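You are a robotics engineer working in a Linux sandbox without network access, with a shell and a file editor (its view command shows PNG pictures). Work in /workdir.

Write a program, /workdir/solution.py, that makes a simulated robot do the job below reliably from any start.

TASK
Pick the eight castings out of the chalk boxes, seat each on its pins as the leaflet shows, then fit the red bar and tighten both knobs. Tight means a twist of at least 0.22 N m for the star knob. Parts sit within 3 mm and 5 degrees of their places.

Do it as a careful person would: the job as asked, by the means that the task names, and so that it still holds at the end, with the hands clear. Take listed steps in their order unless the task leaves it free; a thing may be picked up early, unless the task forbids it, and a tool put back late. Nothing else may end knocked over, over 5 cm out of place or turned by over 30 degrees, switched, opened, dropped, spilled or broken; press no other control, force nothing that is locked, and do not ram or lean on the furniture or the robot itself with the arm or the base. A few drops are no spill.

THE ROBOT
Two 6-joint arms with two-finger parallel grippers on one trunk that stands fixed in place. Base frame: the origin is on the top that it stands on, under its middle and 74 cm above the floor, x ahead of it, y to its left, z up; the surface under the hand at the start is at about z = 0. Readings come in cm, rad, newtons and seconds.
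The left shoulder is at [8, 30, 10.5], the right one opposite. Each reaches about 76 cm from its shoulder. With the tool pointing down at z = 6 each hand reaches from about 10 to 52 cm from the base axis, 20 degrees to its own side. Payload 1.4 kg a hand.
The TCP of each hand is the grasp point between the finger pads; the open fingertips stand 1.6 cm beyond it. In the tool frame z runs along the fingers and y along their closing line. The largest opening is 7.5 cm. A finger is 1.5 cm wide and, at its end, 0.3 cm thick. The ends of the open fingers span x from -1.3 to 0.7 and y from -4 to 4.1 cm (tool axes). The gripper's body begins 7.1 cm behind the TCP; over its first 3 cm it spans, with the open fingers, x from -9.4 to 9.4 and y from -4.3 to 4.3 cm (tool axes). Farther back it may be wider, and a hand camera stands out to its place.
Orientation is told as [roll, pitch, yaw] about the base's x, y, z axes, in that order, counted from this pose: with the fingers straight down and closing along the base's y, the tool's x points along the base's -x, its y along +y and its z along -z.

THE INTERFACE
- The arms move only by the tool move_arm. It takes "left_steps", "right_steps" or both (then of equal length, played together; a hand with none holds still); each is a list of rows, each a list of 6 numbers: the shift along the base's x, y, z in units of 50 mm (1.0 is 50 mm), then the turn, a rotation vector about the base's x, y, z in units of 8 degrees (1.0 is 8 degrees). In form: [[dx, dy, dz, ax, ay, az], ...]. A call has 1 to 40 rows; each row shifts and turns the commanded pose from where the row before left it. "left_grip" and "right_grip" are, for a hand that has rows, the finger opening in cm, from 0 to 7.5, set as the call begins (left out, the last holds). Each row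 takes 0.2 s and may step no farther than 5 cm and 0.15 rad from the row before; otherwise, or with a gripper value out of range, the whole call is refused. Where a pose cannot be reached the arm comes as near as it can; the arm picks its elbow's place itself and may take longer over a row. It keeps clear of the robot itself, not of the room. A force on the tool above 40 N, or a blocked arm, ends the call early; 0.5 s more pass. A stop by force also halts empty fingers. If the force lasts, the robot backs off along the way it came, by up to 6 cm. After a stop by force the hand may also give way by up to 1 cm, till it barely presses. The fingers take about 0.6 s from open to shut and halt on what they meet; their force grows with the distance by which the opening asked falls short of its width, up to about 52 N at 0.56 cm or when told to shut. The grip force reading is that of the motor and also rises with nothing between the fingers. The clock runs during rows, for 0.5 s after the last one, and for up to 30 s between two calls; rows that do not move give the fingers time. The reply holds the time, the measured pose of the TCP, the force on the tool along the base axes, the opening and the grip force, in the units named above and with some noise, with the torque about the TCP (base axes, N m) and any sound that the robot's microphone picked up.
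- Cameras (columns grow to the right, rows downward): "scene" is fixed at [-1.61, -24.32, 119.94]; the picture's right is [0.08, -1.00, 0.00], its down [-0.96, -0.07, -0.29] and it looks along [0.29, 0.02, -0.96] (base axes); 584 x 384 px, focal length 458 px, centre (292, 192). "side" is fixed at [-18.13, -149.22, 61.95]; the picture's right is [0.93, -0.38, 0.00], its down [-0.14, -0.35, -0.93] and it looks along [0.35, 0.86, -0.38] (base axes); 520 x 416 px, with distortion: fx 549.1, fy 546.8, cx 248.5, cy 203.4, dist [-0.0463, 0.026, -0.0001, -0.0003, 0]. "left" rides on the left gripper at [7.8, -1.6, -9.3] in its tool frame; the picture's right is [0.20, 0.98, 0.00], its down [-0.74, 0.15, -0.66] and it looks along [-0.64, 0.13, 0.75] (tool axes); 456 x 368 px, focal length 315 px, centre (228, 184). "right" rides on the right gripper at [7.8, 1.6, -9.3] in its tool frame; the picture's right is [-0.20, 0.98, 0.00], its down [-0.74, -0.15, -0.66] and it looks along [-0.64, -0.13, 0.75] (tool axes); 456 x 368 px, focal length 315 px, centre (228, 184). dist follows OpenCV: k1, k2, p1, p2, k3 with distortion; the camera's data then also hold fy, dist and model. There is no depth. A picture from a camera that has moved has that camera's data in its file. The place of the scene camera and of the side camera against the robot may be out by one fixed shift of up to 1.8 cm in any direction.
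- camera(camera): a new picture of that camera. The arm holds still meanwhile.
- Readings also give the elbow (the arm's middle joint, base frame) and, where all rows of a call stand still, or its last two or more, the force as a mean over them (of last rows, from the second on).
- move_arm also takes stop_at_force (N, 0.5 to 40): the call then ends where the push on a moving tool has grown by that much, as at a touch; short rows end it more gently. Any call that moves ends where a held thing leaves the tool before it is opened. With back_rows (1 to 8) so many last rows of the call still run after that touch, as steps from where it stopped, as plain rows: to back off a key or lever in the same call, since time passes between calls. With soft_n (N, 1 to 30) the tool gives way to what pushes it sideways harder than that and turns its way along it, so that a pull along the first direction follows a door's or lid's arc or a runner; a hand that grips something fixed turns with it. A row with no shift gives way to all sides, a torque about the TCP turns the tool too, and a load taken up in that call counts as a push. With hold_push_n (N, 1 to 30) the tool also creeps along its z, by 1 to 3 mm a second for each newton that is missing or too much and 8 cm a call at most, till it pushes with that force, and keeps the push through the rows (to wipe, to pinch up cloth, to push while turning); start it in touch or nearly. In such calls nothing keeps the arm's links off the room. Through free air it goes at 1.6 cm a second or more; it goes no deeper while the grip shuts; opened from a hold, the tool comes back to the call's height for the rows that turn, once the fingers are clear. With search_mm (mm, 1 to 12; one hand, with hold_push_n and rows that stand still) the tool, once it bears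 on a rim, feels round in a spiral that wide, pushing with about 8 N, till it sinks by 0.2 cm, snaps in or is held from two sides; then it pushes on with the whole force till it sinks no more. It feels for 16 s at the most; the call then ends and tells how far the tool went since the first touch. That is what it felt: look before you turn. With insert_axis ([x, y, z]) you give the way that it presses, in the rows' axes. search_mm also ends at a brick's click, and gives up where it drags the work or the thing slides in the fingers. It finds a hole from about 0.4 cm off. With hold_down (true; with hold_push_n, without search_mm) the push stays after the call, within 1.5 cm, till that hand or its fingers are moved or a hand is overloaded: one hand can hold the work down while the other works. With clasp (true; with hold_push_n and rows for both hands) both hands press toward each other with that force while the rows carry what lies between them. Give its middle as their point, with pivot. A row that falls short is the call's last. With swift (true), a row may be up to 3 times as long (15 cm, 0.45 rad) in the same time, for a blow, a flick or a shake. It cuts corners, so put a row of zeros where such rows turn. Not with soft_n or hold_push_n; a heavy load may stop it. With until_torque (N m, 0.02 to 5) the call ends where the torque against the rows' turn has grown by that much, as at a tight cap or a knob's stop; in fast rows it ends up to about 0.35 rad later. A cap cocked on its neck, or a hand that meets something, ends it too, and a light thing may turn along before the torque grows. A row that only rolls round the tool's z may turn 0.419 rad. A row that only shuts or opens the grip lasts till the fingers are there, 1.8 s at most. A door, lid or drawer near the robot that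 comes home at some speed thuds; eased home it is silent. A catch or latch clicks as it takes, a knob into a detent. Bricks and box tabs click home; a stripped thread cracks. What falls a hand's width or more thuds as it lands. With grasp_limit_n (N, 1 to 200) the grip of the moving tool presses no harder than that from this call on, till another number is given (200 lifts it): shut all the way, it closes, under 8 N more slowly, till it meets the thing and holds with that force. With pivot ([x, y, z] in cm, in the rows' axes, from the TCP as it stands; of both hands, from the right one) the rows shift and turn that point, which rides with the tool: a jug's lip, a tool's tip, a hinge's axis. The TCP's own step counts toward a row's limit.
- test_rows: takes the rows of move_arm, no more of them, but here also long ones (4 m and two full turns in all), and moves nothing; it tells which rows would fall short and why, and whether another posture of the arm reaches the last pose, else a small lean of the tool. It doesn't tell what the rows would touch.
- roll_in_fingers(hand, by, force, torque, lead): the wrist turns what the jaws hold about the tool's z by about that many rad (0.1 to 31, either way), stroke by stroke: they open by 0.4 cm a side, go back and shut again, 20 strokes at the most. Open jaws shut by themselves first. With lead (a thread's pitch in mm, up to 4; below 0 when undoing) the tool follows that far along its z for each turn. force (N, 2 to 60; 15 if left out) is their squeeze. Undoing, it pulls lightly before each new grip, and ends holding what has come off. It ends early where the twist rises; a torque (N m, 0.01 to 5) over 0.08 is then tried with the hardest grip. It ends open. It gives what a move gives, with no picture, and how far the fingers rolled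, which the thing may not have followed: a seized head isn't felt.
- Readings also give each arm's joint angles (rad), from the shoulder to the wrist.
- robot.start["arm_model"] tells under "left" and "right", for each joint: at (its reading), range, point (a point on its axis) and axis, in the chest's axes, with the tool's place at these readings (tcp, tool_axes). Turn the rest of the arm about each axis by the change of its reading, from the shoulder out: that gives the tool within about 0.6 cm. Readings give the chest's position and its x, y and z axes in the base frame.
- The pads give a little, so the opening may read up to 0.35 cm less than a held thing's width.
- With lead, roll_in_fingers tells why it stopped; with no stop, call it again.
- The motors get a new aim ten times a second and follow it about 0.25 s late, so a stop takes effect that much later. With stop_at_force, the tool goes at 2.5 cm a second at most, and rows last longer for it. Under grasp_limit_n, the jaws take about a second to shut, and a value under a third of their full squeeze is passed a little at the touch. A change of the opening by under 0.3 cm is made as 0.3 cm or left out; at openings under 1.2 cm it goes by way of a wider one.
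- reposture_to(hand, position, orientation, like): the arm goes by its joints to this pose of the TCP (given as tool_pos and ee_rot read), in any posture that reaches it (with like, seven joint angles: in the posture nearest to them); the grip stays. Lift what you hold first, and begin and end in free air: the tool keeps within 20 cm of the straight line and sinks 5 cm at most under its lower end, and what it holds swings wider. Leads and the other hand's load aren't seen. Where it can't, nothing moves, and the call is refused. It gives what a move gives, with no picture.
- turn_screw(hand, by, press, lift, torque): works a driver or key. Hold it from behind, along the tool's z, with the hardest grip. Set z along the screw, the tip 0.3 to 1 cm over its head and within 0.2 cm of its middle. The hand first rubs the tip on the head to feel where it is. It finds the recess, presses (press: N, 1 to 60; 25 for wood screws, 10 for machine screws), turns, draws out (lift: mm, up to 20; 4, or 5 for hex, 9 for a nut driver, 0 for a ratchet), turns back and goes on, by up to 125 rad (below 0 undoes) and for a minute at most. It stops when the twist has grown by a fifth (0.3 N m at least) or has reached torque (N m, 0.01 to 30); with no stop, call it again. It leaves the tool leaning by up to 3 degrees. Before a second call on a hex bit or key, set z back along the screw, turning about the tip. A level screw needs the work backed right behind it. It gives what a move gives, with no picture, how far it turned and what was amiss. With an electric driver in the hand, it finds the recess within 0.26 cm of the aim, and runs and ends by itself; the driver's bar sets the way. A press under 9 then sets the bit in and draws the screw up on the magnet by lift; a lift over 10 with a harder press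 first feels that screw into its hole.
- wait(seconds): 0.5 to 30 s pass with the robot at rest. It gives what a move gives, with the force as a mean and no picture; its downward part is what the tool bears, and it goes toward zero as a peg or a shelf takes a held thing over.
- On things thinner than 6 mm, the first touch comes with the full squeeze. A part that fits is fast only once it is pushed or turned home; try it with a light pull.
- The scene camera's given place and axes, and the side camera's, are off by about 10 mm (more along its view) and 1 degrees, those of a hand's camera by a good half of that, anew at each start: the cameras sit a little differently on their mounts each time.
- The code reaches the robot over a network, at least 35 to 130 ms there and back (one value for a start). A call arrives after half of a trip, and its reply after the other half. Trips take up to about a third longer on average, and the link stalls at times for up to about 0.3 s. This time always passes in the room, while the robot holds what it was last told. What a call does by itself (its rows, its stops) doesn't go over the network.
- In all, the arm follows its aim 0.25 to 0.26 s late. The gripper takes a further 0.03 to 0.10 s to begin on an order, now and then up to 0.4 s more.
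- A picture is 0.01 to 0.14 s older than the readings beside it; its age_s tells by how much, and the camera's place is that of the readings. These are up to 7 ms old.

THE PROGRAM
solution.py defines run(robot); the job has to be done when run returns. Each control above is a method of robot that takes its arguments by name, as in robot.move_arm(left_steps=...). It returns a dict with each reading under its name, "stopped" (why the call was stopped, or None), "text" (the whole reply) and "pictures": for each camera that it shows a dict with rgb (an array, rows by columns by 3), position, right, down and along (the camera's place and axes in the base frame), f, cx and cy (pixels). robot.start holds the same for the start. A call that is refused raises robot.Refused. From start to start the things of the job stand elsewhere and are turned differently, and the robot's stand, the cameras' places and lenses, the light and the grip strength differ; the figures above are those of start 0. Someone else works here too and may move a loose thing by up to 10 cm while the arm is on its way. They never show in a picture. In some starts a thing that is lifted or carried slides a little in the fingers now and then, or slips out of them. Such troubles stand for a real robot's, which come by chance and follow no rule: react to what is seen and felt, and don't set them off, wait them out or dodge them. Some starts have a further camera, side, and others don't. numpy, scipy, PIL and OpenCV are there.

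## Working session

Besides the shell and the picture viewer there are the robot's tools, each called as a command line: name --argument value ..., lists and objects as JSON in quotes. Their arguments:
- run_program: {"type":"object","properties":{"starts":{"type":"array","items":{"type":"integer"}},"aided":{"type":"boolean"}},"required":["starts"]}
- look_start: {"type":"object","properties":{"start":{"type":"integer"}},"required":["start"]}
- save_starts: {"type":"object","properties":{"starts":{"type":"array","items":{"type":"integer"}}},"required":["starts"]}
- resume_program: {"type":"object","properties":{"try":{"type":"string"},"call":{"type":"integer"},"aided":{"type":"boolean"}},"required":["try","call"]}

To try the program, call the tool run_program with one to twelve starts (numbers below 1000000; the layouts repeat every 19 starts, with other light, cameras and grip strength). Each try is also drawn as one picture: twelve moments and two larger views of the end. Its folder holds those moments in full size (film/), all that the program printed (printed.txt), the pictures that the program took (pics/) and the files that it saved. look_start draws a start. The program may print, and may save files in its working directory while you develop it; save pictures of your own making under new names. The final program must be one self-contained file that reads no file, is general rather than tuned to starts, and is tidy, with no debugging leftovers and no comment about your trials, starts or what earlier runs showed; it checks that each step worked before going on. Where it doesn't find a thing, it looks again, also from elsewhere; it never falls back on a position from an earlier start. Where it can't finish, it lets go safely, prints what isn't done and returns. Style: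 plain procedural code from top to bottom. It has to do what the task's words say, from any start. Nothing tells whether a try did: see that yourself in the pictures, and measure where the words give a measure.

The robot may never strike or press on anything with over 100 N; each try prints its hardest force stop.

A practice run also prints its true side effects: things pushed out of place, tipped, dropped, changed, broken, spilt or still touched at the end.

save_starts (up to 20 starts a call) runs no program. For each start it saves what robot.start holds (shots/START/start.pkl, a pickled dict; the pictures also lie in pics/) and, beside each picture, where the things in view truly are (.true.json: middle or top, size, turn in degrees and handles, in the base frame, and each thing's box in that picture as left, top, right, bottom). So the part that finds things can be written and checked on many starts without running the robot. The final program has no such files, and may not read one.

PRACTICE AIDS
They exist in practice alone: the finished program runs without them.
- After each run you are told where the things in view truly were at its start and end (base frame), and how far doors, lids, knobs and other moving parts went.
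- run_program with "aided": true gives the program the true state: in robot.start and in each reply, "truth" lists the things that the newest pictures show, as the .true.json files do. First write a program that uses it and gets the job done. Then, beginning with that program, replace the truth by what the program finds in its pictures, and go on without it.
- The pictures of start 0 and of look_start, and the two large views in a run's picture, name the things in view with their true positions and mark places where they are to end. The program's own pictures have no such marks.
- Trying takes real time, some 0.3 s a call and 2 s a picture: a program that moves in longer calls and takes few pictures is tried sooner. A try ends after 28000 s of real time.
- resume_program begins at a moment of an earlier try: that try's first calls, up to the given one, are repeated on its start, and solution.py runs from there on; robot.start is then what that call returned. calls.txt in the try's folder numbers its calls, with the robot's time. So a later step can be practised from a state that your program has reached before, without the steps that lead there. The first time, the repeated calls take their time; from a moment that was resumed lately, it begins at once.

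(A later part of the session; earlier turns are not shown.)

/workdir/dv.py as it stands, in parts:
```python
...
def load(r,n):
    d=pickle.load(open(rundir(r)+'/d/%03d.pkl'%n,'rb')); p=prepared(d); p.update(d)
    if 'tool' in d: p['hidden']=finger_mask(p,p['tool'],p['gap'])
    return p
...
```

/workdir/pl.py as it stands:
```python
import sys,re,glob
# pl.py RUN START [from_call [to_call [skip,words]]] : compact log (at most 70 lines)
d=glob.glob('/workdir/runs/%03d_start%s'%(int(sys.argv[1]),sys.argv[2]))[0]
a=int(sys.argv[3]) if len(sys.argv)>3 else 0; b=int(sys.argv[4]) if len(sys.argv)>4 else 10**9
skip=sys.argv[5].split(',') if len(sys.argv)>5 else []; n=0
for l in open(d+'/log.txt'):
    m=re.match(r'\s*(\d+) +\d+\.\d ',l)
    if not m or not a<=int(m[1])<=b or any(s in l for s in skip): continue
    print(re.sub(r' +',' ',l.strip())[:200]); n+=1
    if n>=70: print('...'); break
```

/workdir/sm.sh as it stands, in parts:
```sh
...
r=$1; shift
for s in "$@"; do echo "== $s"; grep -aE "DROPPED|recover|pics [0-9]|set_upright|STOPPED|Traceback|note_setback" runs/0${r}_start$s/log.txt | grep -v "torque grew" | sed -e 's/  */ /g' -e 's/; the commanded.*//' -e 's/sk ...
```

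```bash
cd /workdir; cat src/70_plan.py src/80_handle.py
```

```text
# ---------------------------------------------------------------- planning

def backed(poses, rise):
    """Tool poses drawn back along the fingers till they are this much higher."""
    result = np.array(poses)
    result[..., :3, 3] += poses[..., :3, 2] * rise / np.minimum(poses[..., 2:3, 2], -0.6)
    return result


def reach_costs(job, side, poses, above):
    """Rules out the poses beyond the arm's limits, and makes those near them dear."""
    room = np.minimum(leeway(job, side, poses), leeway(job, side, above))
    stretch = norm(poses[..., :2, 3] - BASE[side], axis=-1)
    costs = np.interp(room, [-0.035, 0, 0.04, 0.15], [10, 2.5, 0.7, 0]) + (stretch / 50) ** 2
    return np.where(room > -0.035, costs, np.inf)


def room_costs(job, poses, gaps, grazes=0):
    """Rules out the poses at which the hand, opened this wide, would touch something; a close pass is dear.

    So many points of the fingers may graze something, at a cost.
    """
    costs, gaps = np.zeros(len(poses)), np.ceil(4 * gaps) / 4
    for gap in np.unique(gaps):
        points, which = hand_points(gap), gaps == gap
        on_body = points[:, 2] <= -4.5
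        close = heights_over(job["close map"], poses[which], points)
        count = (close[:, ~on_body] <= 0.1).sum(1)
        wide = clearance(job["wide map"], poses[which], points[on_body])
        costs[which] = np.where((count <= grazes) & (close[:, on_body].min(1) > 0.8),
                                np.interp(wide, [-20, 0, 0.5, 2], [20, 8, 1.5, 0]) + 1.5 * count, np.inf)
    return costs


def room_above(job, pose, gap, top):
    """How far the hand has to draw back from this pose for its fingertips to be over top and clear of all else."""
    rises = top - apply(pose, (0, 0, TIP))[2] + np.arange(0, 3.0, 0.25)
    clear = clearance(job["wide map"], np.array([backed(pose, rise) for rise in rises]), hand_points(gap)) > 0.3
    return rises[np.r_[clear[:-1], True].argmax()]


def table_costs(job, side, model, place):
    """For each grip, the cost of taking the thing from this place on the table or leaving it there."""
    poses = place @ model["grips"]
    crowded = clearance(job["wide map"], poses, grid_of((0.5, 1), (3.0, 1), (0, 1)) + [0, 0, TIP]) < 0
    return reach_costs(job, side, poses, backed(poses, 4.0)) + room_costs(job, poses, model["widths"] + 2.0) + crowded


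def nest_costs(job, side, model):
    """For each grip, the least cost of fitting the thing, and by how much it is then turned in its nest."""
    turns = np.arange(model["turns"]) * 2 * np.pi / model["turns"]
    costs = []
    for angle in turns:
        poses = jig_of(job["belief"]) @ model["nest"] @ turn(z=angle) @ model["grips"]
        cost = reach_costs(job, side, poses, shift(z=model["entry"] + 1.5) @ poses)
        cost += room_costs(job, poses, model["widths"] + 0.9)
        if model["kind"] == "knob":
            cost += np.where((model["leans"] == 0) & ~model["rough"], abs(joints_for(job, side, poses)[:, 5]), np.inf)
        costs.append(2 * cost + model["costs"] + model["setbacks"][side] + 8 * model["rough"])
    return np.min(costs, 0), turns[np.argmin(costs, 0)]


def free_spots(job, model):
    """Places on the table where the thing could lie with room all round it."""
    spots = np.array([flat(x + 28, y, yaw * DEG) for x, y, yaw in grid_of((18, 3), (54, 3), (165, 30))])
    spots = spots[abs(spots[:, 1, 3] - job["belief"][JIG_AT][1]) < 56]
    outline = cv2.convexHull(model["relief"][:, :2].astype(np.float32))[::2, 0]
    points = at_height(np.r_[outline + 1.0 * outline / norm(outline, axis=1, keepdims=True),
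                             model["relief"][::251, :2]], 0.0)
    return spots[clearance(job["wide map"] + ~job["bare"], spots, points) > -0.1]


def plan_move(job, name, ferry=True):
    """The hand, grip and goal for a thing: its nest, or else a spot from which a new grip gets it there."""
    model, place = job["models"][name], levelled(job["places"][name], 0.0)
    draw_maps(job, name)
    take = np.array([table_costs(job, side, model, place) + model["setbacks"][side] for side in SIDES])
    fit, turns = np.swapaxes([nest_costs(job, side, model) for side in SIDES], 0, 1)
    best = np.unravel_index((take + fit).argmin(), take.shape)
    cost, plan = (take + fit)[best], dict(side=SIDES[best[0]], grip=best[1], spot=None, turn=turns[best])
    if ferry and cost > fit.min() + 4.0 and np.isfinite(take).any():
        detour, other = plan_ferry(job, model, place, take + model["costs"], fit)
        cost, plan = (detour, other) if detour + 1.0 < cost else (cost, plan)
    return plan if np.isfinite(cost) else None


def plan_ferry(job, model, place, take, fit):
    """The best spot on the table to move a thing to, given the costs of taking it and of fitting it."""
    note_bare_table(job, scene_picture(job))
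    spots = free_spots(job, model)
    way = 0.02 * norm(spots[:, :2, 3] - place[:2, 3], axis=1)

    def by_reach(side, costs):
        cheapest = np.argsort(costs)[:16]
        poses = spots[:, None] @ model["grips"][cheapest]
        return np.minimum((reach_costs(job, side, poses, poses) + costs[cheapest]).min(1), SECOND_MOVE)

    guess = way + sum(np.minimum(*map(by_reach, SIDES, leg)) for leg in (take, fit))
    best, hits = (np.inf, None), 0
    for k in np.argsort(guess)[:1200:3]:
        there = np.array([table_costs(job, side, model, spots[k]) for side in SIDES])
        onward = min((there + fit).min(), SECOND_MOVE - np.isfinite(there).mean())
        index, grip = np.unravel_index((take + there).argmin(), there.shape)
        total = (take + there)[index, grip] + way[k] + onward
        if total < best[0]:
            best = (total, dict(side=SIDES[index], grip=grip, spot=spots[k], turn=0.0))
        hits += total < SECOND_MOVE - 1
        if hits >= 25:
            break
    return best


def note_setback(job, name, plan):
    """Makes a grip that didn't work, and those like it, dearer from now on."""
    model = job["models"][name]
    apart = norm(model["grips"] - model["grips"][plan["grip"]], axis=(1, 2))
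    model["setbacks"][plan["side"]] += 1.5 * np.exp(-(apart / 0.4) ** 2)

# ---------------------------------------------------------------- taking, carrying and setting down

def pick(job, arm, name, grip):
    """Takes a thing that has just been seen on the table and lifts it, aiming by sight on the way down."""
    model = job["models"][name]
    on_thing, width = model["grips"][grip], model["widths"][grip]
    if model["kind"] == "knob":
        set_fingers(job, arm, width + 2.0)
    else:
        open_hand(job, arm)
    draw_maps(job)
    over = room_above(job, job["places"][name] @ on_thing, arm["gap"], model["hull"][:, 2].max() + 0.5)
    if not travel(job, arm, backed(job["places"][name] @ on_thing, over + 2.0)):
        return False
    for search in (1.5, 0.6):
        pic = look(job, arm)
        fit = match_near(pic, model, job["places"][name], search, 6 * DEG, ON_TABLE)
        if not convincing(fit):
            slide(job, arm, backed(pic["tool"], 2.0), 2.0)
            return False
        note_sighting(job, pic, name, fit)
        if search > 1:
            steer(job, arm, backed(job["places"][name] @ on_thing, over), width, 0.25)
    if arm["gap"] > width + 2.3:
        set_fingers(job, arm, min(OPEN, width + 2.0))
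    if take(job, arm, name, on_thing, width, over):
        slide(job, arm, backed(tool_of(job, arm), 4.0), 1.0)
    return arm["thing"] is not None


def steer(job, arm, goal, width, tolerance):
    """Brings the fingertips, this far apart, to where the goal puts them. False if they stay far off."""
    tips = np.array([(0, way * width / 2, TIP) for way in (-1, 1)])
    slide(job, arm, goal, 0.8)
    settle(job, arm, goal, tips, tolerance, 2)
    return miss_of(job, arm, goal, tips) < 0.7


def take(job, arm, name, on_thing, width, over):
    """Goes down from this far over a thing and shuts the fingers on it. The arm notes its pose in the tool's frame."""
    if not steer(job, arm, job["places"][name] @ on_thing, width, 0.18):
        slide(job, arm, backed(tool_of(job, arm), over + 1.0), 0.8)
        return False
    held = inv(tool_of(job, arm)) @ job["places"][name]
    set_fingers(job, arm, 0.0)
    if abs(arm["gap"] - width) > 0.8:
        let_go(job, arm, width + 2.0)
        return False
    arm["thing"], arm["held"] = job["models"][name], shift(y=inv(on_thing)[1, 3] - held[1, 3]) @ held
    forget(job, name)
    draw_maps(job)
    return True


def let_go(job, arm, opening):
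    """Opens the fingers and draws them straight back. A thing that they held is taken to stay where it is."""
    tool = tool_of(job, arm)
    if arm["thing"]:
        job["places"][arm["thing"]["name"]], arm["thing"] = thing_of(job, arm), None
    set_fingers(job, arm, min(OPEN, opening))
    slide(job, arm, backed(tool, 4.2), 0.8)


def check_hold(job, arm, pic):
    """Notes how the thing sits in the fingers, as this picture shows it. False if it isn't seen there."""
    model, held = arm["thing"], arm["held"]
    fit = match_near(pic, model, pic["tool"] @ held, 0.5, 8 * DEG, IN_HAND)
    if fit["match"] < 0.8:
        tilts = (9, 3) if model["kind"] == "bar" else (30, 6)
        slid = [pic["tool"] @ shift(z=z) @ turn(y=tilt * DEG) @ held for z, tilt in grid_of((0.6, 0.6), tilts)]
        shifts = at_height(grid_of((1.5, 0.15), (1.5, 0.15)), 0.0)
        tried = [best_shift(pic, model["channel"], edges_of(model, pic, pose)[::2], pose, shifts) for pose in slid]
        other = match_near(pic, model, max(tried, key=lambda entry: entry[1])[0], 0.25, 4 * DEG, IN_HAND)
        fit = other if other["match"] > max(fit["match"] + 0.1, 0.75) else fit
    if fit["match"] < 0.6:
        return False
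    seen = inv(pic["tool"]) @ fit["pose"]
    arm["held"] = seen @ shift((inv(seen) @ held)[0, 3]) if model["kind"] == "bar" else seen
    return True


def set_down(job, arm, pose):
    """Lowers the held thing till it meets the table in this pose, and lets go."""
    if any(arm["thing"] and travel(job, arm, backed(pose @ inv(arm["held"]), 3.5)) for _ in range(3)):
        if arm["thing"] and arm["held"][2, 2] < -0.6:
            check_hold(job, arm, look(job, arm))
        for rise in (1.4, 0.0):
            if arm["thing"]:
                slide(job, arm, backed(shift(z=0.1) @ pose @ inv(arm["held"]), rise), 0.5, touching=not rise)
    let_go(job, arm, arm["gap"] + 2.0)


# ---------------------------------------------------------------- fitting things to the jig

def see_nest(job, arm, pic):
    """The jig's pose in the picture of a hand that holds a thing. By a stud, the fitted bar shows it best."""
    jig = see_jig(job, pic)
    if arm["thing"]["kind"] == "knob":
        bar, pic = job["models"]["red bar"], dict(pic, hidden=pic["hidden"].copy())
        hide(pic, pic["tool"] @ arm["held"], grid_of((2.2, 4.4), (2.2, 4.4), (1.5, 3.0)) + [0, 0, 1.5])
        fit = match_near(pic, bar, jig @ bar["nest"], 0.4, 0, np.array([0.01, 0.01, 0.01, 0.3, 0.3, 0.15]))
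        if fit["match"] > 0.7 and fit["good"].sum() > 30:
            jig = learn(job, aim_camera(job, pic), lambda belief: jig_of(belief) @ bar["nest"], fit) @ inv(bar["nest"])
    return jig


def line_up(job, arm, target, tries):
    """Brings the held thing to this pose on the jig, by sight. Returns where that is for the arm, or None."""
    for attempt in range(tries + 1):
        pic = look(job, arm)
        if not arm["thing"] or not check_hold(job, arm, pic):
            return None
        marks, tolerance = arm["thing"]["marks"], 0.17 if arm["thing"]["kind"] == "casting" else 0.13
        goal = see_nest(job, arm, pic) @ target
        misses = apply(thing_of(job, arm), marks) - apply(goal, marks)
        aside = norm(misses[:, :2], axis=1).max()
        if attempt == tries or (aside < tolerance and abs(misses[:, 2]).max() < 0.3):
            return goal if aside < 0.6 else None
        if slide(job, arm, goal @ inv(arm["held"]), 0.6):
            settle(job, arm, goal @ inv(arm["held"]), apply(arm["held"], marks), tolerance, 2)


def view_bar_end(job, arm):
    """Brings the free hand to where it looks across the held bar's nearer end. Returns that hand, or None."""
    helper, jig = job["arms"][SIDES[arm["side"] == "left"]], jig_of(job["belief"])
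    target = apply(jig, (0, np.sign(BASE[helper["side"]][1]) * BAR_HALF[0], STUD_TOP))
    draw_maps(job, standing=arm)
    cost, pose = view_from(job, helper["side"], target, yaw_of(jig), (22, 26, 30, 36, 42), 25.0)
    open_hand(job, helper)
    arrived = np.isfinite(cost) and swing_to(job, helper, joints_for(job, helper["side"], pose))
    draw_maps(job)
    return helper if arrived else None


def check_bar_end(job, arm, helper):
    """Notes how the bar sits lengthwise in the fingers, which only the other hand's camera can see."""
    pic = look(job, arm)
    check_hold(job, arm, pic)
    expected = inv(see_jig(job, pic)) @ thing_of(job, arm)
    pic = look(job, helper)
    jig = see_jig(job, pic)
    rows, columns = np.indices(pic["hidden"].shape)
    along = on_plane(pic, inv(jig) @ pic["pose"], np.dstack([columns, rows]), expected[2, 3])[0][..., 1]
    pic["hidden"] = np.maximum(pic["hidden"], along * np.sign(BASE[helper["side"]][1]) < 7).astype(np.float32)
    fit = match_near(pic, arm["thing"], jig @ expected, 1.5, 0, np.array([0.02, 0.01, 0.02, 0.6, 0.3, 0.15]))
    if fit["match"] > 0.6:
        arm["held"] = arm["held"] @ shift((inv(jig @ expected) @ fit["pose"])[0, 3])


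def lower(job, arm, above, depth):
    """Lowers the held thing from this pose in stages, feeling round where it comes to rest. True if it went down."""
    spiral = [shift(*0.45 * np.sin(a / 4) * np.array([np.cos(a), np.sin(a)])) for a in np.linspace(0, 4 * np.pi, 33)]
    for share in (0.4, 0.7, 1.0):
        goal = shift(z=-share * depth) @ above @ inv(arm["held"])
        slide(job, arm, goal, 0.35, touching=True)
        if arm["thing"] and tool_of(job, arm)[2, 3] > goal[2, 3] + 0.5:
            drive(job, arm, joints_for(job, arm["side"], spiral @ goal), touching=True)
        if not arm["thing"] or tool_of(job, arm)[2, 3] > goal[2, 3] + 0.5:
            return False
    return True


def seat(job, arm, turned):
    """Gets the held thing onto its pins or studs; a knob till its thread has taken. The hand keeps its hold."""
    model, helper = arm["thing"], None
    nest, hover = model["nest"] @ turn(z=turned), model["entry"] + HOVER
    if not travel(job, arm, jig_of(job["belief"]) @ shift(z=hover + 1.0 + model["weight"]) @ nest @ inv(arm["held"])):
        return False
    if model["kind"] == "bar" and line_up(job, arm, shift(z=hover + 0.3) @ nest, 2) is not None:
        helper = view_bar_end(job, arm)
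    for nudge in NUDGES:
        if helper and arm["thing"]:
            check_bar_end(job, arm, helper)
        above = line_up(job, arm, shift(*nudge, hover) @ nest, 4)
        if above is None:
            return False
        if start_thread(job, arm, above) if model["kind"] == "knob" else lower(job, arm, above, hover):
            return True
        if arm["thing"]:
            slide(job, arm, above @ inv(arm["held"]), 0.6)
    return False


def check_off(job, arm, name):
    """Counts a thing as done if the hand's camera sees it in its nest, from where it is or from farther off."""
    model = job["models"][name]
    if norm((job["places"][name] - jig_of(job["belief"]) @ model["nest"])[:2, 3]) > 1.5:
        return False
    for distance in (None, 22, 30):
        nest = jig_of(job["belief"]) @ model["nest"]
        if distance:
            draw_maps(job)
            cost, pose = view_from(job, arm["side"], nest[:3, 3], 0.0, distance + np.arange(0, 12, 3), 1.0)
            if not np.isfinite(cost) or not travel(job, arm, pose):
                continue
        open_hand(job, arm)
        pic = look(job, arm)
        fit_nest = see_jig(job, pic) @ model["nest"]
        fit = match_near(pic, model, fit_nest, 0.25, np.pi / 6 * (model["kind"] == "knob"), ON_TABLE)
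        misses = apply(inv(fit_nest) @ fit["pose"], model["marks"]) - model["marks"]
        if convincing(fit) and (abs(misses) < IN_NEST[model["kind"]]).all():
            claim(job, name, nest)
            job["done"].add(name)
            return True
    return False
```

```bash
cd /workdir; grep -H "TEXT" runs/01[1234]_start*/log.txt | grep -v "torque grew" | sed 's/runs\///; s/\/log.txt//' | cut -c1-260 | head -50
```

```text
011_start19: 236  454.2   TEXT stopped in row 7 (right hand): the held thing left the tool; the commanded pose is now the measured one
011_start24: 126  244.2   TEXT stopped in row 8 (left hand): the held thing left the tool; the commanded pose is now the measured one
011_start29:  37  103.0   TEXT stopped in row 8 (right hand): the held thing left the tool; the commanded pose is now the measured one
011_start30: 171  410.7   TEXT left hand out of reach, approached as far as the arm can: row 12 (row 12: the arm would meet the robot's body; short by 0.6 cm and 0.017 rad)
011_start30: 177  427.5   TEXT left hand out of reach, approached as far as the arm can: row 32 (row 32: the arm would meet the robot's body; short by 0.5 cm and 0.0 rad)
011_start30: 185  441.7   TEXT left hand out of reach, approached as far as the arm can: row 3 (row 3: the arm would meet the robot's body; short by 0.5 cm and 0.0 rad)
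011_start30: 186  442.6   TEXT left hand out of reach, approached as far as the arm can: row 1 (row 1: the arm would meet the robot's body; short by 0.9 cm and 0.017 rad)
011_start30: 187  443.4   TEXT left hand out of reach, approached as far as the arm can: row 1 (row 1: the arm would meet the robot's body; short by 0.9 cm and 0.017 rad)
011_start30: 194  455.5   TEXT left hand out of reach, approached as far as the arm can: row 19 (row 19: the arm would meet the robot's body; short by 0.3 cm and 0.07 rad)
011_start30: 656 1368.1   TEXT right hand out of reach, approached as far as the arm can: row 1 (row 1: the arm can't take that pose from this posture; short by 0.0 cm and 0.052 rad)
011_start30: 705 1553.1   TEXT right hand out of reach, approached as far as the arm can: row 1 (row 1: the arm can't take that pose from this posture; short by 0.0 cm and 0.052 rad)
012_start21:  50  132.2   TEXT right hand out of reach, approached as far as the arm can: row 20 (row 20: the arm would meet the robot's body; short by 0.3 cm and 0.087 rad)
012_start23: 200  401.2     TEXT stopped in row 8 (right hand): the held thing left the tool; the commanded pose is now the measured one
012_start23: 370  720.5   TEXT left hand out of reach, approached as far as the arm can: row 1 (row 1: the arm can't take that pose from this posture; short by 0.0 cm and 0.052 rad)
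012_start23: 406  852.3   TEXT left hand out of reach, approached as far as the arm can: row 1 (row 1: the arm can't take that pose from this posture; short by 0.0 cm and 0.052 rad)
012_start26:  39  106.5     TEXT stopped in row 7 (right hand): the held thing left the tool; the commanded pose is now the measured one
012_start29:  84  194.5     TEXT stopped in row 8 (right hand): the held thing left the tool; the commanded pose is now the measured one
012_start29: 287  552.2   TEXT stopped in row 7 (right hand): the held thing left the tool; the commanded pose is now the measured one
012_start31: 228  488.2     TEXT stopped in row 7 (left hand): the held thing left the tool; the commanded pose is now the measured one
012_start31: 565 1313.9 TEXT heard: thud
012_start31: 566 1316.7 TEXT right hand out of reach, approached as far as the arm can: row 11 (row 11: the arm would meet the robot's body; short by 0.8 cm and 0.0 rad)
012_start32: 177  394.1     TEXT stopped in row 7 (right hand): the held thing left the tool; the commanded pose is now the measured one
012_start32: 380  866.3 TEXT left hand out of reach, approached as far as the arm can: row 1 (row 1: the arm can't take that pose from this posture; short by 0.0 cm and 0.052 rad)
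012_start32: 381  867.3 TEXT left hand out of reach, approached as far as the arm can: row 1 (row 1: joint 4 at its end (1 is at the shoulder); short by 0.6 cm and 0.017 rad)
012_start33: 231  528.2 TEXT right hand out of reach, approached as far as the arm can: row 4 (row 4: the arm would meet the other arm; short by 0.7 cm and 0.0 rad)
012_start33: 232  529.3   TEXT right hand out of reach, approached as far as the arm can: row 1 (row 1: the arm would meet the other arm; short by 1.0 cm and 0.017 rad)
012_start34:  42  115.2     TEXT stopped in row 8 (right hand): the held thing left the tool; the commanded pose is now the measured one
013_start101: 294  645.8       TEXT stopped in row 17 (left hand): the held thing left the tool; the commanded pose is now the measured one
013_start101: 494 1168.2     TEXT stopped in row 10 (right hand): the held thing left the tool; the commanded pose is now the measured one
013_start103: 149  327.1   TEXT stopped in row 6 (right hand): the held thing left the tool; the commanded pose is now the measured one
013_start105: 173  377.6   TEXT stopped in row 8 (right hand): the held thing left the tool; the commanded pose is now the measured one
014_start105: 496  998.7   TEXT stopped in row 6 (right hand): the held thing left the tool; the commanded pose is now the measured one
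014_start106: 163  362.8 TEXT stopped in row 14 (left hand): the held thing left the tool; the commanded pose is now the measured one
014_start106: 242  519.9   TEXT stopped in row 7 (left hand): the held thing left the tool; the commanded pose is now the measured one
014_start106: 416  877.4   TEXT stopped in row 6 (left hand): the held thing left the tool; the commanded pose is now the measured one
014_start111: 734 1647.5   TEXT right hand out of reach, approached as far as the arm can: row 1 (row 1: the arm can't take that pose from this posture; short by 0.0 cm and 0.052 rad)
014_start111: 735 1651.5   TEXT right hand out of reach, approached as far as the arm can: row 17 (row 17: joint 4 at its end (1 is at the shoulder); short by 0.2 cm and 0.07 rad)
```

```bash
cd /workdir; python pl.py 11 30 653 660 | cut -c1-190; echo;  python pl.py 11 30 703 709 | cut -c1-190; echo; python pl.py 12 23 367 374| cut -c1-190; echo; python pl.py 12 23 404 409| cut -c1-190; echo; python pl.py 12 32 377 384| cut -c1-190; python - <<'EOF'
import pickle
st=pickle.load(open('/workdir/shots/16/start.pkl','rb'))
m=st['arm_model']['right']; print(m['range'])
EOF
```

```text
653 1363.4 drive r 23 err [0.02 0.2 0.31] dq [ 0.2 -0.67 0.24 -0.67 -0.04 0.2 ] F [4.2, 6.2, 4.9] Mz 0.1 gap 3.36
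654 1365.2 drive r 3 err [-0.08 -0.05 -0.83] dq [ 0.01 0.2 1.66 -1.64 0.09 -0.29] F [0.4, 1.7, -9.8] Mz 0.09 gap 3.36
655 1366.6 drive r 1 err [0.01 0.08 0.01] dq [ 0.01 0.2 -0.26 0.12 0.15 -0.01] F [-3.2, -3.2, -3.0] Mz -0.06 gap 3.36
655 1366.6 => True
655 1366.6 => True
655 1366.6 tighten right
656 1368.1 TEXT right hand out of reach, approached as far as the arm can: row 1 (row 1: the arm can't take that pose from this posture; short by 0.0 cm and 0.052 rad)
656 1368.1 fingers 5.8 gap 5.76 force 0.0
657 1374.6 drive r 25 err [0.58 0.99 0.18] dq [-0.51 2.47 -4.3 1.59 1.14 0.24] F [1.2, 2.5, 1.9] Mz -0.02 gap 5.78
658 1375.5 reposture_to
660 1377.8 drive r 1 err [-0.04 -0.1 -0.31] dq [-0.02 -0.34 1.2 -0.99 0.03 0.2 ] F [-1.3, -3.3, -0.3] Mz -0.01 gap 5.76

704 1551.6 drive r 60 err [-0.04 -0.28 -0.33] dq [ 0.07 0.44 0.01 0.49 -0.68 -0.12] F [2.8, 3.1, 0.3] Mz 0.07 gap 3.74
705 1553.1 TEXT right hand out of reach, approached as far as the arm can: row 1 (row 1: the arm can't take that pose from this posture; short by 0.0 cm and 0.052 rad)
705 1553.1 fingers 5.8 gap 5.83 force 0.0
706 1559.7 drive r 25 err [0.16 0.42 0.6 ] dq [-0.12 0.81 -2.67 1.76 0.5 -0.03] F [3.0, 4.4, 1.1] Mz -0.02 gap 5.83
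707 1560.6 reposture_to
709 1562.9 fingers 0.0 gap 3.74 force 53.8

367 710.9 drive l 25 err [ 0.08 0.07 -0.21] dq [ 0.53 0.46 0. -0.08 -0.73 -0.25] F [3.3, -2.0, 1.7] Mz -0.05 gap 5.75
368 712.4 fingers 0.0 gap 3.35 force 51.6
369 719.0 drive l 25 err [-0.36 -0.17 -0.15] dq [-0.02 -1.62 2.2 -2.17 -1.28 0.37] F [1.0, -3.9, 1.5] Mz 0.06 gap 3.38
370 720.5 TEXT left hand out of reach, approached as far as the arm can: row 1 (row 1: the arm can't take that pose from this posture; short by 0.0 cm and 0.052 rad)
370 720.5 fingers 5.8 gap 5.78 force 0.1
371 726.9 drive l 25 err [0.87 0.43 1.17] dq [ 1.68 0.63 -3.46 2.51 -0.9 -1.67] F [4.2, -2.1, 1.4] Mz -0.08 gap 5.78
372 727.8 reposture_to
374 730.0 drive l 1 err [-0.05 -0.11 0.63] dq [-0.14 -0.45 -0.85 0.99 -0.08 0.32] F [0.9, 0.6, 2.1] Mz -0.01 gap 5.78

404 844.5 fingers 0.0 gap 3.35 force 52.1
405 850.9 drive l 25 err [-0.21 -0.1 0.14] dq [ 0.27 -0.58 0.19 0.06 -1.24 -0.36] F [2.9, -3.1, 2.9] Mz 0.08 gap 3.35
406 852.3 TEXT left hand out of reach, approached as far as the arm can: row 1 (row 1: the arm can't take that pose from this posture; short by 0.0 cm and 0.052 rad)
406 852.3 fingers 5.8 gap 5.75 force 0.0
407 858.9 drive l 25 err [0.76 0.23 0.59] dq [ 1.19 0.99 -2.63 1.57 -0.61 -1.38] F [3.0, -3.1, 1.7] Mz -0.01 gap 5.75
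408 859.8 reposture_to

377 858.2 scene #123
378 862.9 drive l 16 err [ 1.24 0.99 -0.07] dq [ 0.06 0.18 -0.12 -3.71 0.04 0.7 ] F [-4.1, -4.1, -6.2] Mz 0.03 gap 1.38
379 864.7 drive l 3 err [-0.14 -0.11 0.05] dq [ 0.12 -0.29 0.37 0.05 -0.32 0.19] F [4.1, 2.3, -3.0] Mz 0.08 gap 1.38
380 866.3 TEXT left hand out of reach, approached as far as the arm can: row 1 (row 1: the arm can't take that pose from this posture; short by 0.0 cm and 0.052 rad)
380 866.3 fingers 7.5 gap 7.5 force 0.1
381 867.3 TEXT left hand out of reach, approached as far as the arm can: row 1 (row 1: joint 4 at its end (1 is at the shoulder); short by 0.6 cm and 0.017 rad)
381 867.3 drive l 7 err [ 0.33 -1.09 -4.14] dq [ -1.36 -2.57 13.66 -11.5 -0.4 1.76] F [-4.0, -3.3, -1.8] Mz 0.06 gap 7.5
381 867.3 look_round [39.87 53.87 2.5 ]
382 870.5 drive l 9 err [-0.21 -0.16 -1.25] dq [ 0.26 2.27 -0.48 1.43 -0.69 -1.35] F [1.9, 0.6, -0.3] Mz -0.06 gap 7.5
383 871.3 reposture_to
[[-2.58309, 3.01942], [-1.53589, 2.05949], [0.0, 0.0], [0.03491, 3.05433], [-1.53589, 1.53589], [0.03491, 3.10669], [-2.05949, 2.05949]]
```

```bash
cd /workdir; cat src/65_things.py src/82_right.py
```

```text
# ---------------------------------------------------------------- keeping track of the loose things

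def match_near(pic, model, T, search, swing, spread):
    """Fits a model near the pose T: within search cm along its own level, and within the angle swing."""
    step = max(0.12, search / 12)
    shifts = grid_of((search, step), (search, step), (0.7 * (search > 1), 0.7))
    angle = step / norm(model["hull"][:, :2], axis=1).max()
    poses = [T @ turn(z=k * angle) for k in range(-int(swing / angle), int(swing / angle) + 1, 2)] + [T]
    tried = [best_shift(pic, model["channel"], edges_of(model, pic, pose)[::2], pose, shifts) for pose in poses]
    pose = max(tried, key=lambda entry: entry[1])[0]
    for reaches in ((6, 4), (2.5, 1.5)):
        prior = T @ levelled(inv(T) @ pose, 0.0)
        fit = fit_edges(pic, model["channel"], edges_of(model, pic, pose), prior, spread, pose, reaches)
        pose = fit["pose"]
    return fit


def convincing(fit):
    return fit["match"] > 0.75 and fit["seen"] > 0.3


def overlap(job, name, T, other, U):
    """Whether two things at these poses would stand on the same ground."""
    if norm(T[:2, 3] - U[:2, 3]) > 24:
        return False
    a, b = (apply(pose, job["models"][n]["relief"][::19])[:, :2] for n, pose in ((name, T), (other, U)))
    near = cdist(a, b) < 0.3
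    return max(near.any(0).mean(), near.any(1).mean()) > 0.12


def claim(job, name, T):
    """Notes where a thing lies; whatever else was thought to lie there doesn't."""
    for other, place in list(job["places"].items()):
        if other != name and other not in job["done"] and overlap(job, name, T, other, place):
            forget(job, other)
    job["places"][name] = T
    job["sure"].add(name)


def forget(job, name):
    job["places"].pop(name, None)
    job["sure"].discard(name)


def note_sighting(job, pic, name, fit):
    """Takes a fit of a thing that lies flat on the table as its place, and learns from it."""
    job["belief"][LOOSE_AT] = *fit["pose"][:2, 3], yaw_of(fit["pose"])
    job["doubt"][LOOSE_AT, :] = job["doubt"][:, LOOSE_AT] = 0
    job["doubt"][LOOSE_AT, LOOSE_AT] = np.diag(DOUBT[LOOSE_AT] ** 2)
    claim(job, name, levelled(learn(job, pic, loose_of, fit)))


def loose_names(job, kind):
    return [name for name, model in job["models"].items() if model["kind"] == kind and name not in job["done"]]


def beside_jig(job, T):
    """Whether this place is on the table, off the jig and within the arms' range."""
    xy = apply(inv(jig_of(job["belief"])), T[:3, 3])[:2]
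    return (abs(xy) > PLATE_HALF).any() and min(norm(T[:2, 3] - BASE[side]) for side in SIDES) < 72


def recognise(job, pic, name, middle, half):
    """Looks for a thing around this point in a hand's picture. Other castings are noted too."""
    model, corner, size, cell = job["models"][name], middle[:2] - half, (2 * half, 2 * half), half / 100
    if model["kind"] == "casting":
        spots = spot_castings(pic, [job["models"][n] for n in loose_names(job, "casting")], corner, size, cell)
        distinct = []
        for score, other, T in spots:
            if score > 0.25 and not any(n == other and norm(U - T) < 1 for n, U in distinct):
                distinct.append((other, T))
        fits = [(other, match_near(pic, job["models"][other], T, 0.25, 0, ON_TABLE)) for other, T in distinct[:16]]
        fits = [(other, fit) for other, fit in fits if fit["good"].reshape(-1, 2 * RING_POINTS).mean(1).min() > 0.5]
    elif model["kind"] == "knob":
        spots = spot_knobs(pic, corner, size, cell)
        fits = [(name, match_near(pic, model, T, 0.8, 30 * DEG, ON_TABLE)) for _, T in spots]
    else:
        T = spot_rectangle(pic, "red", BAR_HALF, 1.0)[1]
        fits = [(name, match_near(pic, model, T, 3.0, 4 * DEG, ON_TABLE))]
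    taken = {}
    for other, fit in sorted(fits, key=lambda entry: -entry[1]["match"]):
        T = fit["pose"]
        if (convincing(fit) and fit["seen"] > 0.55 and other not in taken and beside_jig(job, T) and abs(T[2, 3]) < 1.0
                and not any(overlap(job, other, T, n, U["pose"]) for n, U in taken.items())):
            taken[other] = fit
            claim(job, other, levelled(T, 0.0))
    if name in taken:
        note_sighting(job, pic, name, taken[name])
    return name in taken


def survey(job, pic):
    """Gives rough places to the things that no hand camera has confirmed, from a scene picture."""
    if job["leaflet"] is not None:
        hide(pic, np.eye(4), leaflet_face(job["leaflet"], 0.0))
    note_bare_table(job, pic)
    wanted = [name for name in job["models"] if name not in job["sure"]]
    spots = spot_castings(pic, [job["models"][name] for name in wanted if name in NESTS], *TABLE, 0.2)
    if "red bar" in wanted:
        score, T = spot_rectangle(pic, "red", BAR_HALF, 1.0)
        spots.append((score, "red bar", T))
    for score, T in spot_knobs(pic, *TABLE, 0.2):
        left = T[1, 3] > job["belief"][JIG_AT][1]
        spots += [(0.4 + 0.3 * score - 0.02 * (left != (name == "left knob")), name, T)
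                  for name in wanted if job["models"][name]["kind"] == "knob"]
    for name in wanted:
        forget(job, name)
    for score, name, T in sorted(spots, key=lambda entry: -entry[0]):
        if (score > 0.45 and name not in job["places"] and beside_jig(job, T)
                and not any(overlap(job, name, T, other, U) for other, U in job["places"].items())
                and not any(other == name and norm(T[:2, 3] - U[:2, 3]) < 3 for other, U in job["dead ends"])):
            job["places"][name] = T
    draw_maps(job)


def view_place(job, name, target, wide, wish=None):
    """Looks at a point of the table with the hand that sees it best, and tells if the thing is there."""
    draw_maps(job)
    options = []
    for side in SIDES:
        wished = wish is not None and wish[0] == side
        yaw = wish[1] if wished else np.arctan2(target[1] - BASE[side][1], target[0] - BASE[side][0])
        cost, pose = view_from(job, side, target, yaw, (30, 33, 36, 40) if wide else (20, 23, 26, 30, 36), 3.0)
        options.append((cost - 6 * wished, side, pose))
    cost, side, pose = min(options, key=lambda option: option[0])
    if not np.isfinite(cost):
        return False
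    arm = job["arms"][side]
    open_hand(job, arm)
    return travel(job, arm, pose) and recognise(job, look(job, arm), name, target, 17 if wide else 12)


def find(job, name):
    """Gets a close look at a thing: where it was last seen, then by the scene camera, then all over the table."""
    job["dead ends"] = []
    for attempt in range(4):
        if name not in job["places"]:
            for arm in job["arms"].values():
                park(job, arm, (AWAY, ASIDE)[attempt == 2])
            survey(job, scene_picture(job))
        if name in job["places"]:
            place, wish = job["places"][name], None
            plan = plan_move(job, name, ferry=False)
            if plan and name != "red bar":
                wish = plan["side"], yaw_of(place @ job["models"][name]["grips"][plan["grip"]] @ DOWN)
            for wide in (name == "red bar", True):
                if name in job["places"] and view_place(job, name, place[:3, 3] + [0, 0, 1.5], wide, wish):
                    return True
                wish = None
            if name not in job["places"] or not recover(job, name, place, 0.0):
                job["dead ends"].append((name, place))
                forget(job, name)
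            if name in job["done"]:
                return False
    for x, y in sorted(grid_of((27, 18), (72, 18)) + [29, 0], key=lambda xy: xy[1]):
        if beside_jig(job, shift(x, y)) and view_place(job, name, np.array([x, y, 1.5]), True):
            return True
    return False

# ---------------------------------------------------------------- setting a fallen thing upright

def all_round_grips(model):
    """The tool's poses on a thing from every side, across it or by its faces, and its width in each."""
    lines = [(flat(x, y, yaw, z), width) for x, y, z, yaw, width in model["lines"]]
    lines += [(shift(*xy.mean(0)) @ turn(x=way * np.pi / 2), np.nan) for xy, *_ in model["prisms"] for way in (-1, 1)]
    ways = np.array([turn(y=k * 15 * DEG) @ DOWN @ shift(z=-depth) for k in range(24) for depth in (-0.3, 0.3, 1.0)])
    depths, backs = np.array(FINGER_SECTIONS)[::-1, :2].T
    grips, widths = [], []
    for line, width in lines:
        x, y, z = np.moveaxis(apply_each(inv(line @ ways), model["relief"][::5]), -1, 0)
        between = (z < TIP) & (x < 0.7) & (x > np.interp(z, depths, backs))
        low, high = np.where(between, y, 9).min(1), np.where(between, y, -9).max(1)
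        for k in np.flatnonzero(((z > -5.5) | (abs(x) > 11)).all(1) & (high > low) & ~(abs(high - low - width) > 0.4)):
            grips.append(line @ ways[k] @ shift(y=(low[k] + high[k]) / 2))
            widths.append(high[k] - low[k])
    return np.array(grips), np.array(widths)


def release_poses(model, lying):
    """Ways to stand a thing on the table, with costs.

    From the cheap ones it tips onto its foot. Dearer ones bring it nearer to upright, and the last keeps it as it lies.
    """
    middle, foot, ways = model["relief"].mean(0), model["hull"][model["hull"][:, 2] < 0.2], spokes(24)
    reaches = (foot - middle)[:, :2] @ ways.T
    poses, costs = [np.eye(4)], [0.0]
    for way, reach in zip(ways, reaches.max(0)):
        for tilt in np.array([12, 25, 36, 46, 58, 68, 80, 92, 102]) * DEG:
            falls_flat = (middle[2] * np.sin(tilt) * ways @ way < 0.72 * np.cos(tilt) * reaches.max(0)).all()
            if falls_flat or tilt < tilt_of(lying) - 50 * DEG:
                poses.append(turn(-tilt * way[1], tilt * way[0]))
                costs.append(3 * tilt if falls_flat else 3 + 6 * tilt + 3 * reach)
    poses = np.array(poses + [lying])
    poses[:, :3, 3] -= apply_each(poses, middle[None])[:, 0]
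    poses[:, 2, 3] -= apply_each(poses, model["hull"])[..., 2].min(1)
    return poses, np.array(costs + [30.0])


def plan_righting(job, side, name, tried):
    """How to take a fallen thing and where to let go of it, or None. The jaws may come askew and square it up."""
    model, lying = job["models"][name], job["places"][name]
    draw_maps(job, name)
    grips, widths = all_round_grips(model)
    skews = np.array([shift(z=0.8) @ turn(x, 0, z) @ shift(z=-0.8) for x, z in SKEWS])
    picks = np.argwhere((lying @ grips[:, None] @ skews)[..., 2, 2] < -0.6)
    grips, widths, skews = grips[picks[:, 0]], widths[picks[:, 0]], skews[picks[:, 1]]
    poses, askew = lying @ grips @ skews, picks[:, 1] > 0
    lever = norm(grips[:, :3, 3] + 0.8 * grips[:, :3, 2] - model["relief"].mean(0), axis=1)
    take = sum(reach_costs(job, side, poses, above) for above in (backed(poses, 4.0), shift(z=5.0) @ poses)) / 2
    take += room_costs(job, poses, widths + 1.2 + 0.5 * askew, 6) + 0.5 * lever + 4 * (1 + poses[:, 2, 2]) + 5 * askew
    take += 2.5 * ((abs(grips[:, 2, 1]) > 0.9) & (widths < 1.7))
    take += sum(4 * np.exp(-norm(grips - grip, axis=(1, 2)) ** 2) for grip in tried)
    stands, costs = release_poses(model, lying)
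    pairs = []
    for k in np.argsort(take)[:600]:
        points, tools = hand_points(widths[k] + 1.6), stands @ grips[k]
        low = (apply_each(tools, points)[..., 2] - 0.8 * (points[:, 2] < -4.5)).min(1)
        total = np.where((low > 0.2) & (tools[:, 2, 2] < -0.25), take[k] + costs + 3 * (1 + tools[:, 2, 2]), np.inf)
        pairs += [(total[j], k, j) for j in np.argsort(total)[:2] if np.isfinite(total[j])]
    spots, best = free_spots(job, model), (np.inf, None)
    way = 0.03 * norm((spots - lying)[:, :2, 3], axis=1) + 0.1 * abs(norm(spots[:, :2, 3] - BASE[side], axis=1) - 36)
    for cost, k, j in sorted(pairs)[:80] * bool(len(spots)):
        tools = spots @ stands[j] @ grips[k]
        costs = cost + way + reach_costs(job, side, tools, backed(tools, 4.0))
        near = np.argsort(costs)[:60]
        costs = costs[near] + room_costs(job, tools[near], np.full(len(near), widths[k] + 2.5))
        if costs.min() < best[0]:
            best = costs.min(), dict(side=side, grip=grips[k], skew=skews[k], width=widths[k], cost=costs.min(),
                                     stand=spots[near[costs.argmin()]] @ stands[j])
    return best[1]


def set_upright(job, name, plan):
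    """Takes a thing as it lies, stands it on the table as planned, and lets it tip onto its foot."""
    model, lying, arm = job["models"][name], job["places"][name], job["arms"][plan["side"]]
    on_thing = plan["grip"] @ plan["skew"]
    open_hand(job, arm)
    draw_maps(job)
    over = room_above(job, lying @ on_thing, OPEN, apply(lying, model["hull"])[:, 2].max() + 0.5)
    if not travel(job, arm, backed(lying @ on_thing, over + 0.5)):
        return
    pic = evidence(job, look(job, arm), name, lying[:3, 3])
    lying = max((shift(*xy) @ lying for xy in grid_of((1.05, 0.15), (1.05, 0.15))),
                key=lambda T: agreement(job, model, [pic], T) - 30 * norm(T - lying))
    job["places"][name] = tool_of(job, arm) @ arm["mount"] @ inv(pic["pose"]) @ lying
    set_fingers(job, arm, min(OPEN, plan["width"] + 1.6))
    slide(job, arm, backed(job["places"][name] @ on_thing, over), 0.8)
    if take(job, arm, name, on_thing, plan["width"], over):
        slide(job, arm, shift(z=5.0) @ tool_of(job, arm), 0.8)
        arm["held"] = plan["skew"] @ arm["held"]
        set_down(job, arm, plan["stand"])


def recover(job, name, last, reach):
    """Looks for a thing in any attitude within reach of where it last was, and rights it.

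    True once it lies upright on the table, or in its nest.
    """
    model, tried = job["models"][name], []
    targets = [last[:2, 3] + offset for offset in ([(0, 0)] + list(reach * spokes(6)) * (reach > 0))]
    for _ in range(14):
        target = np.r_[targets[0], 2.5]
        job["places"][name] = job["places"].get(name, last)
        draw_maps(job)
        views = {side: views_round(job, side, target, model["kind"] == "bar") for side in SIDES}
        side = min(SIDES, key=lambda side: views[side][0])
        arm = job["arms"][side]
        open_hand(job, arm)
        pics = [look(job, arm) for pose in views[side][1] if travel(job, arm, pose)]
        pics = [evidence(job, pic, name, target) for pic in pics]
        T = locate(job, model, pics, target) if len(pics) > 1 else None
        if T is None or not borne_out(model, pics, T):
            targets = targets[1:]
            if not targets:
                break
            continue
        job["places"][name], targets[0] = T, T[:2, 3]
        if tilt_of(T) < 20 * DEG and beside_jig(job, T) and abs(T[2, 3]) < 1.0:
            claim(job, name, levelled(T, 0.0))
            return True
        if tilt_of(T) < 10 * DEG and model["kind"] != "knob" and check_off(job, arm, name):
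            return True
        if norm((T[:3, 3] - target)[:2]) < 5.0:
            note_bare_table(job, scene_picture(job))
            plans = [plan for plan in (plan_righting(job, side, name, tried) for side in SIDES) if plan]
            if not plans:
                break
            plan = min(plans, key=lambda plan: plan["cost"])
            tried.append(plan["grip"])
            set_upright(job, name, plan)
            targets[0] = job["places"][name][:2, 3]
    return False
```

```bash
cd /workdir; cat src/75_fallen.py; grep -n "right knob" runs/014_start110/log.txt | cut -c1-250 | head -12; cat x4.py
```

```text
# ---------------------------------------------------------------- finding a thing that has fallen

def evidence(job, pic, name, target):
    """Adds three maps to a hand's picture: edges, brass, and votes for this thing's colour.

    A vote is 1 where the colour shows, -1 where it doesn't, and 0 where something else may hide it.
    """
    seen, model = see_jig(job, aim_camera(job, pic)), job["models"][name]
    jig = jig_of(job["belief"])
    pic["pose"] = jig @ inv(seen) @ pic["pose"]
    if job["leaflet"] is not None:
        hide(pic, shift(-0.7, 0, -1.5), leaflet_face(job["leaflet"], 1.0))
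    plate = cover(pic, dict(corners=at_height(grid_of((1, 2), (1, 2)) * PLATE_HALF, 0.0)[None]), jig)
    shade, mauve, blue = (cv2.blur(pic[channel], (3, 3)) - np.median(np.r_[0, pic[channel][pic["hidden"] + off == 0]])
                          for channel, off in (("shade", 0), ("mauve", plate), ("blue", plate)))
    grey = np.minimum(mauve / 0.012 + 3 * cv2.erode(plate, np.ones((11, 11))), 2.6 - abs(blue - 0.02) / 0.045)
    brass = (blue < -0.3) & (mauve - blue / 2 > 0.12) & (mauve < 0.08)
    level = {"casting": np.where(pic["colour"].max(2) > 248, 1.0, grey), "bar": mauve / 0.17,
             "knob": np.maximum((4 * mauve - shade) / 0.5, 2 * brass)}[model["kind"]]
    votes, known = cv2.morphologyEx(np.tanh(2 * level - 2), cv2.MORPH_OPEN, None), np.zeros(level.shape, np.uint8)
    if model["kind"] != "bar":
        known = cover(pic, job["jig"], jig) | cover(pic, job["body"], np.eye(4))
        for other in job["places"].keys() - {name}:
            known |= cover(pic, job["models"][other], job["places"][other])
        unknown = cv2.erode((votes > known + pic["hidden"]).astype(np.uint8), None)
        _, blobs, stats, _ = cv2.connectedComponentsWithStats(unknown)
        areas = stats[:, cv2.CC_STAT_AREA] * (norm(pic["pose"][:3, 3] - target) / pic["f"]) ** 2
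        known |= unknown & (areas > 3 * np.ptp(model["hull"], axis=0)[:2].prod())[blobs]
    maps = dict(votes=np.where(cv2.dilate(known, np.ones((5, 5))), np.minimum(votes, 0) * (known == 0), votes),
                brass=brass, edges=np.tanh(np.hypot(*np.gradient(pic["shade"])) / 0.06))
    return dict(pic, **{key: np.pad((image * (1 - pic["hidden"]))[1:-1, 1:-1], 1).astype(np.float32)
                        for key, image in maps.items()})


def agreement(job, model, pics, T):
    """How many pixels speak for a thing at this pose; fewer if it floats over the table or sinks into it."""
    low = apply(T, model["hull"])[:, 2].min()
    total = -300 * (low if beside_jig(job, T) else min(low - PLATE_TOP, 0)) ** 2
    for pic in pics:
        mask = cover(pic, model, T)
        total += pic["votes"][mask > 0].sum() + 2 * pic["edges"][mask > cv2.erode(mask, None)].sum()
        if model["kind"] == "knob":
            insert = cover(pic, dict(corners=model["corners"][-1:] * [1, 1, 0.3]), T) > pic["hidden"]
            total += (3 * pic["brass"][insert] - 0.5 * ((pic["pose"] - T)[:3, 3] @ T[:3, 2] < 0)).sum()
    return total


def stir(model, step, twirl=(0, 0, 0)):
    """The change of pose that moves a thing's points by about these six lengths, after a turn about its middle."""
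    middle, radii = shift(z=model["hull"][:, 2].max() / 2), np.sqrt(model["spread"].sum() - model["spread"])
    return middle @ twist(step / np.r_[radii, 1, 1, 1]) @ turn(*twirl) @ inv(middle)


def climb(model, score, poses, sizes, width):
    """Improves each pose by random steps of these sizes, width of them at a time."""
    dice = np.random.default_rng(0)
    for size in sizes:
        steps = size * dice.normal(size=(width, 6)) * (dice.random((width, 6)) < 0.6)
        tried = poses[:, None] @ np.array([np.eye(4)] + [stir(model, step) for step in steps])
        poses = tried[np.arange(len(poses)), np.reshape(score(tried.reshape(-1, 4, 4)), (len(poses), -1)).argmax(1)]
    return poses


def best_of(score, poses, count):
    """So many poses that differ from each other, best first."""
    kept = []
    for T in poses[np.argsort(score(poses))[::-1]]:
        if len(kept) < count and all(norm((T - U)[:3] * [2, 2, 3, 1]) > 1.5 for U in kept):
            kept.append(T)
    return np.array(kept)


def rough_poses(model, pics, target):
    """Poses in any attitude at which a thing lies within what all pictures show of its colour."""
    half, cell = 12.0 + norm(model["hull"], axis=1).max(), 0.3
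    corner, shape = np.r_[target[:2] - half, -0.6], np.array([2 * half / cell, 2 * half / cell, 40], int)
    voxels = corner + cell * np.moveaxis(np.indices(shape), 0, -1)
    volume = np.mean([sample(cv2.blur(pic["votes"], (7, 7)), project(pic, np.eye(4), voxels)) for pic in pics], 0)
    volume = np.pad(volume[1:-1, 1:-1, 1:-1], 1, constant_values=-1)
    dice = np.random.default_rng(0)
    points = dice.choice(model["relief"], 80)

    def score(poses):
        cells = np.clip(np.rint((apply_each(poses, points) - corner) / cell).astype(int), 0, shape - 1)
        return volume[cells[..., 0], cells[..., 1], cells[..., 2]].mean(1)

    weights = np.maximum(volume.ravel(), 0.0).astype(float) ** 4 + 1e-9
    poses = np.tile(np.eye(4), (30000, 1, 1))
    poses[:, :3, :3] = Rotation.from_quat(dice.normal(size=(len(poses), 4))).as_matrix()
    poses[:, :3, 3] = (dice.choice(voxels.reshape(-1, 3), len(poses), p=weights / weights.sum())
                       - np.einsum("nij,nj->ni", poses[:, :3, :3], dice.choice(points, len(poses))))
    return best_of(score, climb(model, score, best_of(score, poses, 200), np.geomspace(1.0, 0.15, 20), 30), 30)


def locate(job, model, pics, target):
    """The likeliest pose of a thing near this point, however it lies."""
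    def score(poses):
        return [agreement(job, model, pics, T) for T in poses]

    def polished(T):
        options = dict(initial_simplex=0.35 * np.eye(7, 6) - 0.05, maxfev=250, xatol=0.02, fatol=5)
        result = minimize(lambda step: -score([T @ stir(model, step)])[0], np.zeros(6), method="Nelder-Mead", options=options)
        return T @ stir(model, result.x)

    twirls = np.array([stir(model, np.zeros(6), k * np.pi / 5 * axis) for k in range(10) for axis in np.eye(3)[:2]])
    poses = rough_poses(model, pics, target)
    for _ in range(2):
        poses = best_of(score, (poses[:, None] @ twirls).reshape(-1, 4, 4), 16)
        poses = best_of(score, climb(model, score, poses, [0.5, 0.4, 0.3, 0.3, 0.2, 0.2], 15), 5)
        poses = best_of(score, np.array([polished(T) for T in poses]), 3)
    return poses[0]


def borne_out(model, pics, T):
    """Whether the pictures show a thing's colour where this pose puts it, and not around it."""
    inside, around = [np.zeros(1)], [np.zeros(1)]
    for pic in pics:
        mask = cover(pic, model, T)
        inside.append(pic["votes"][mask > 0])
        around.append(pic["votes"][cv2.dilate(mask, np.ones((13, 13))) > cv2.dilate(mask, np.ones((5, 5)))])
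    inside, around = np.concatenate(inside), np.concatenate(around).clip(0)
    return inside.mean() - 2 * around.mean() > max(0.18, 0.5 * abs(inside).mean())


def views_round(job, side, target, far):
    """Poses from which a hand sees a place from four sides, and their cost."""
    toward = np.arctan2(target[1] - BASE[side][1], target[0] - BASE[side][0])
    views = [view_from(job, side, target, toward + yaw * DEG, np.arange(32 if far else 24, 42, 3), 20.0)
             for yaw in (-90, -30, 30, 90)]
    return sum(min(cost, 100) for cost, _ in views), [pose for cost, pose in views if np.isfinite(cost)]
39:  26   78.5 survey {'red bar': '<50.50 -8.00 0.00 yaw 88.0 tilt 0.0>', 'far hub carrier': '<14.02 14.87 0.00 yaw -142.0 tilt 0.0>', 'near steering arm': '<27.78 26.27 0.00 yaw 52.6 tilt 0.0>', 'drop link': '<56.25 28.10 0.00 yaw 14.6 tilt 0.0>', '
1026: 470 1008.7 CHECKPOINT install right knob
1027: 470 1008.7 find  right knob
1028: 470 1008.7   plan right knob <62.80 -33.40 0.00 yaw 0.0 tilt 0.0> None 
1033: 475 1019.7   recognise   right knob [ 62.8 -33.4   1.5] 12
1034: 475 1019.7     match right knob 0.91 seen 1.00 d [ 0.   -0.03 12.59] [-0.47  0.28 -0.02]
1035: 475 1019.7     match right knob 0.24 seen 1.00 d [-0.06 -0.03 -2.86] [0.39 0.5  0.18]
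1038: 475 1019.7 plan right knob <63.26 -32.17 -0.01 yaw 12.6 tilt 0.0> None 
def experiment(robot):
    global seat
    start=int(_os.getcwd().split('start')[-1])
    if not 100<=start<200: return _run(robot)
    rng=np.random.default_rng(start); real=seat; seen=set()
    def dropping(job,arm,turned):
        m=arm['thing']; name=m['name']
        if name in seen or rng.random()>.42: seen.add(name); return real(job,arm,turned)
        seen.add(name); on_jig=rng.random()<.5; spots=free_spots(job,m); goal=None
        for k in range(3000):
            if on_jig: T=jig_of(job['belief'])@m['nest']@flat(rng.normal()*3,rng.normal()*3,turned+rng.normal()*.4); tilt=rng.uniform(0,25)*(name!='red bar'); h=rng.uniform(5.5,8)
            elif len(spots): T=spots[rng.integers(len(spots))]; tilt=rng.uniform(65,110 if k<1500 else 90)*(name!='red bar') if k<2500 else 0; h=rng.uniform(2,4)
            else: break
            a=np.pi/2*(rng.random()<.3)+np.pi*rng.integers(2)+rng.normal()*.2
            T=T@turn(np.cos(a)*tilt*DEG,np.sin(a)*tilt*DEG); T=shift(z=h-apply(T,m['hull'])[:,2].min())@T
            G=(T@inv(arm['held']))[None]
            if (on_jig or abs(T[1,3]-job['belief'][1])<45) and leeway(job,arm['side'],G)[0]>.03 and clearance(job['wide map'],G,hand_points(OPEN))[0]>1.5 and G[0,2,2]<-.05: goal=G[0]; break
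        if goal is None: return real(job,arm,turned)
        travel(job,arm,shift(z=2)@goal); slide(job,arm,goal)
        if not arm['thing']: return False
        at=thing_of(job,arm); arm['thing']=None; set_fingers(job,arm,OPEN); slide(job,arm,shift(z=1)@backed(goal,4.2),.8)
        job['places'][name]=levelled(at,0.); job['fallen'].add(name); _p('DROPPED',name,'jig' if on_jig else 'table',_fmt(at))
        return False
    seat=dropping
    _run(robot)
```

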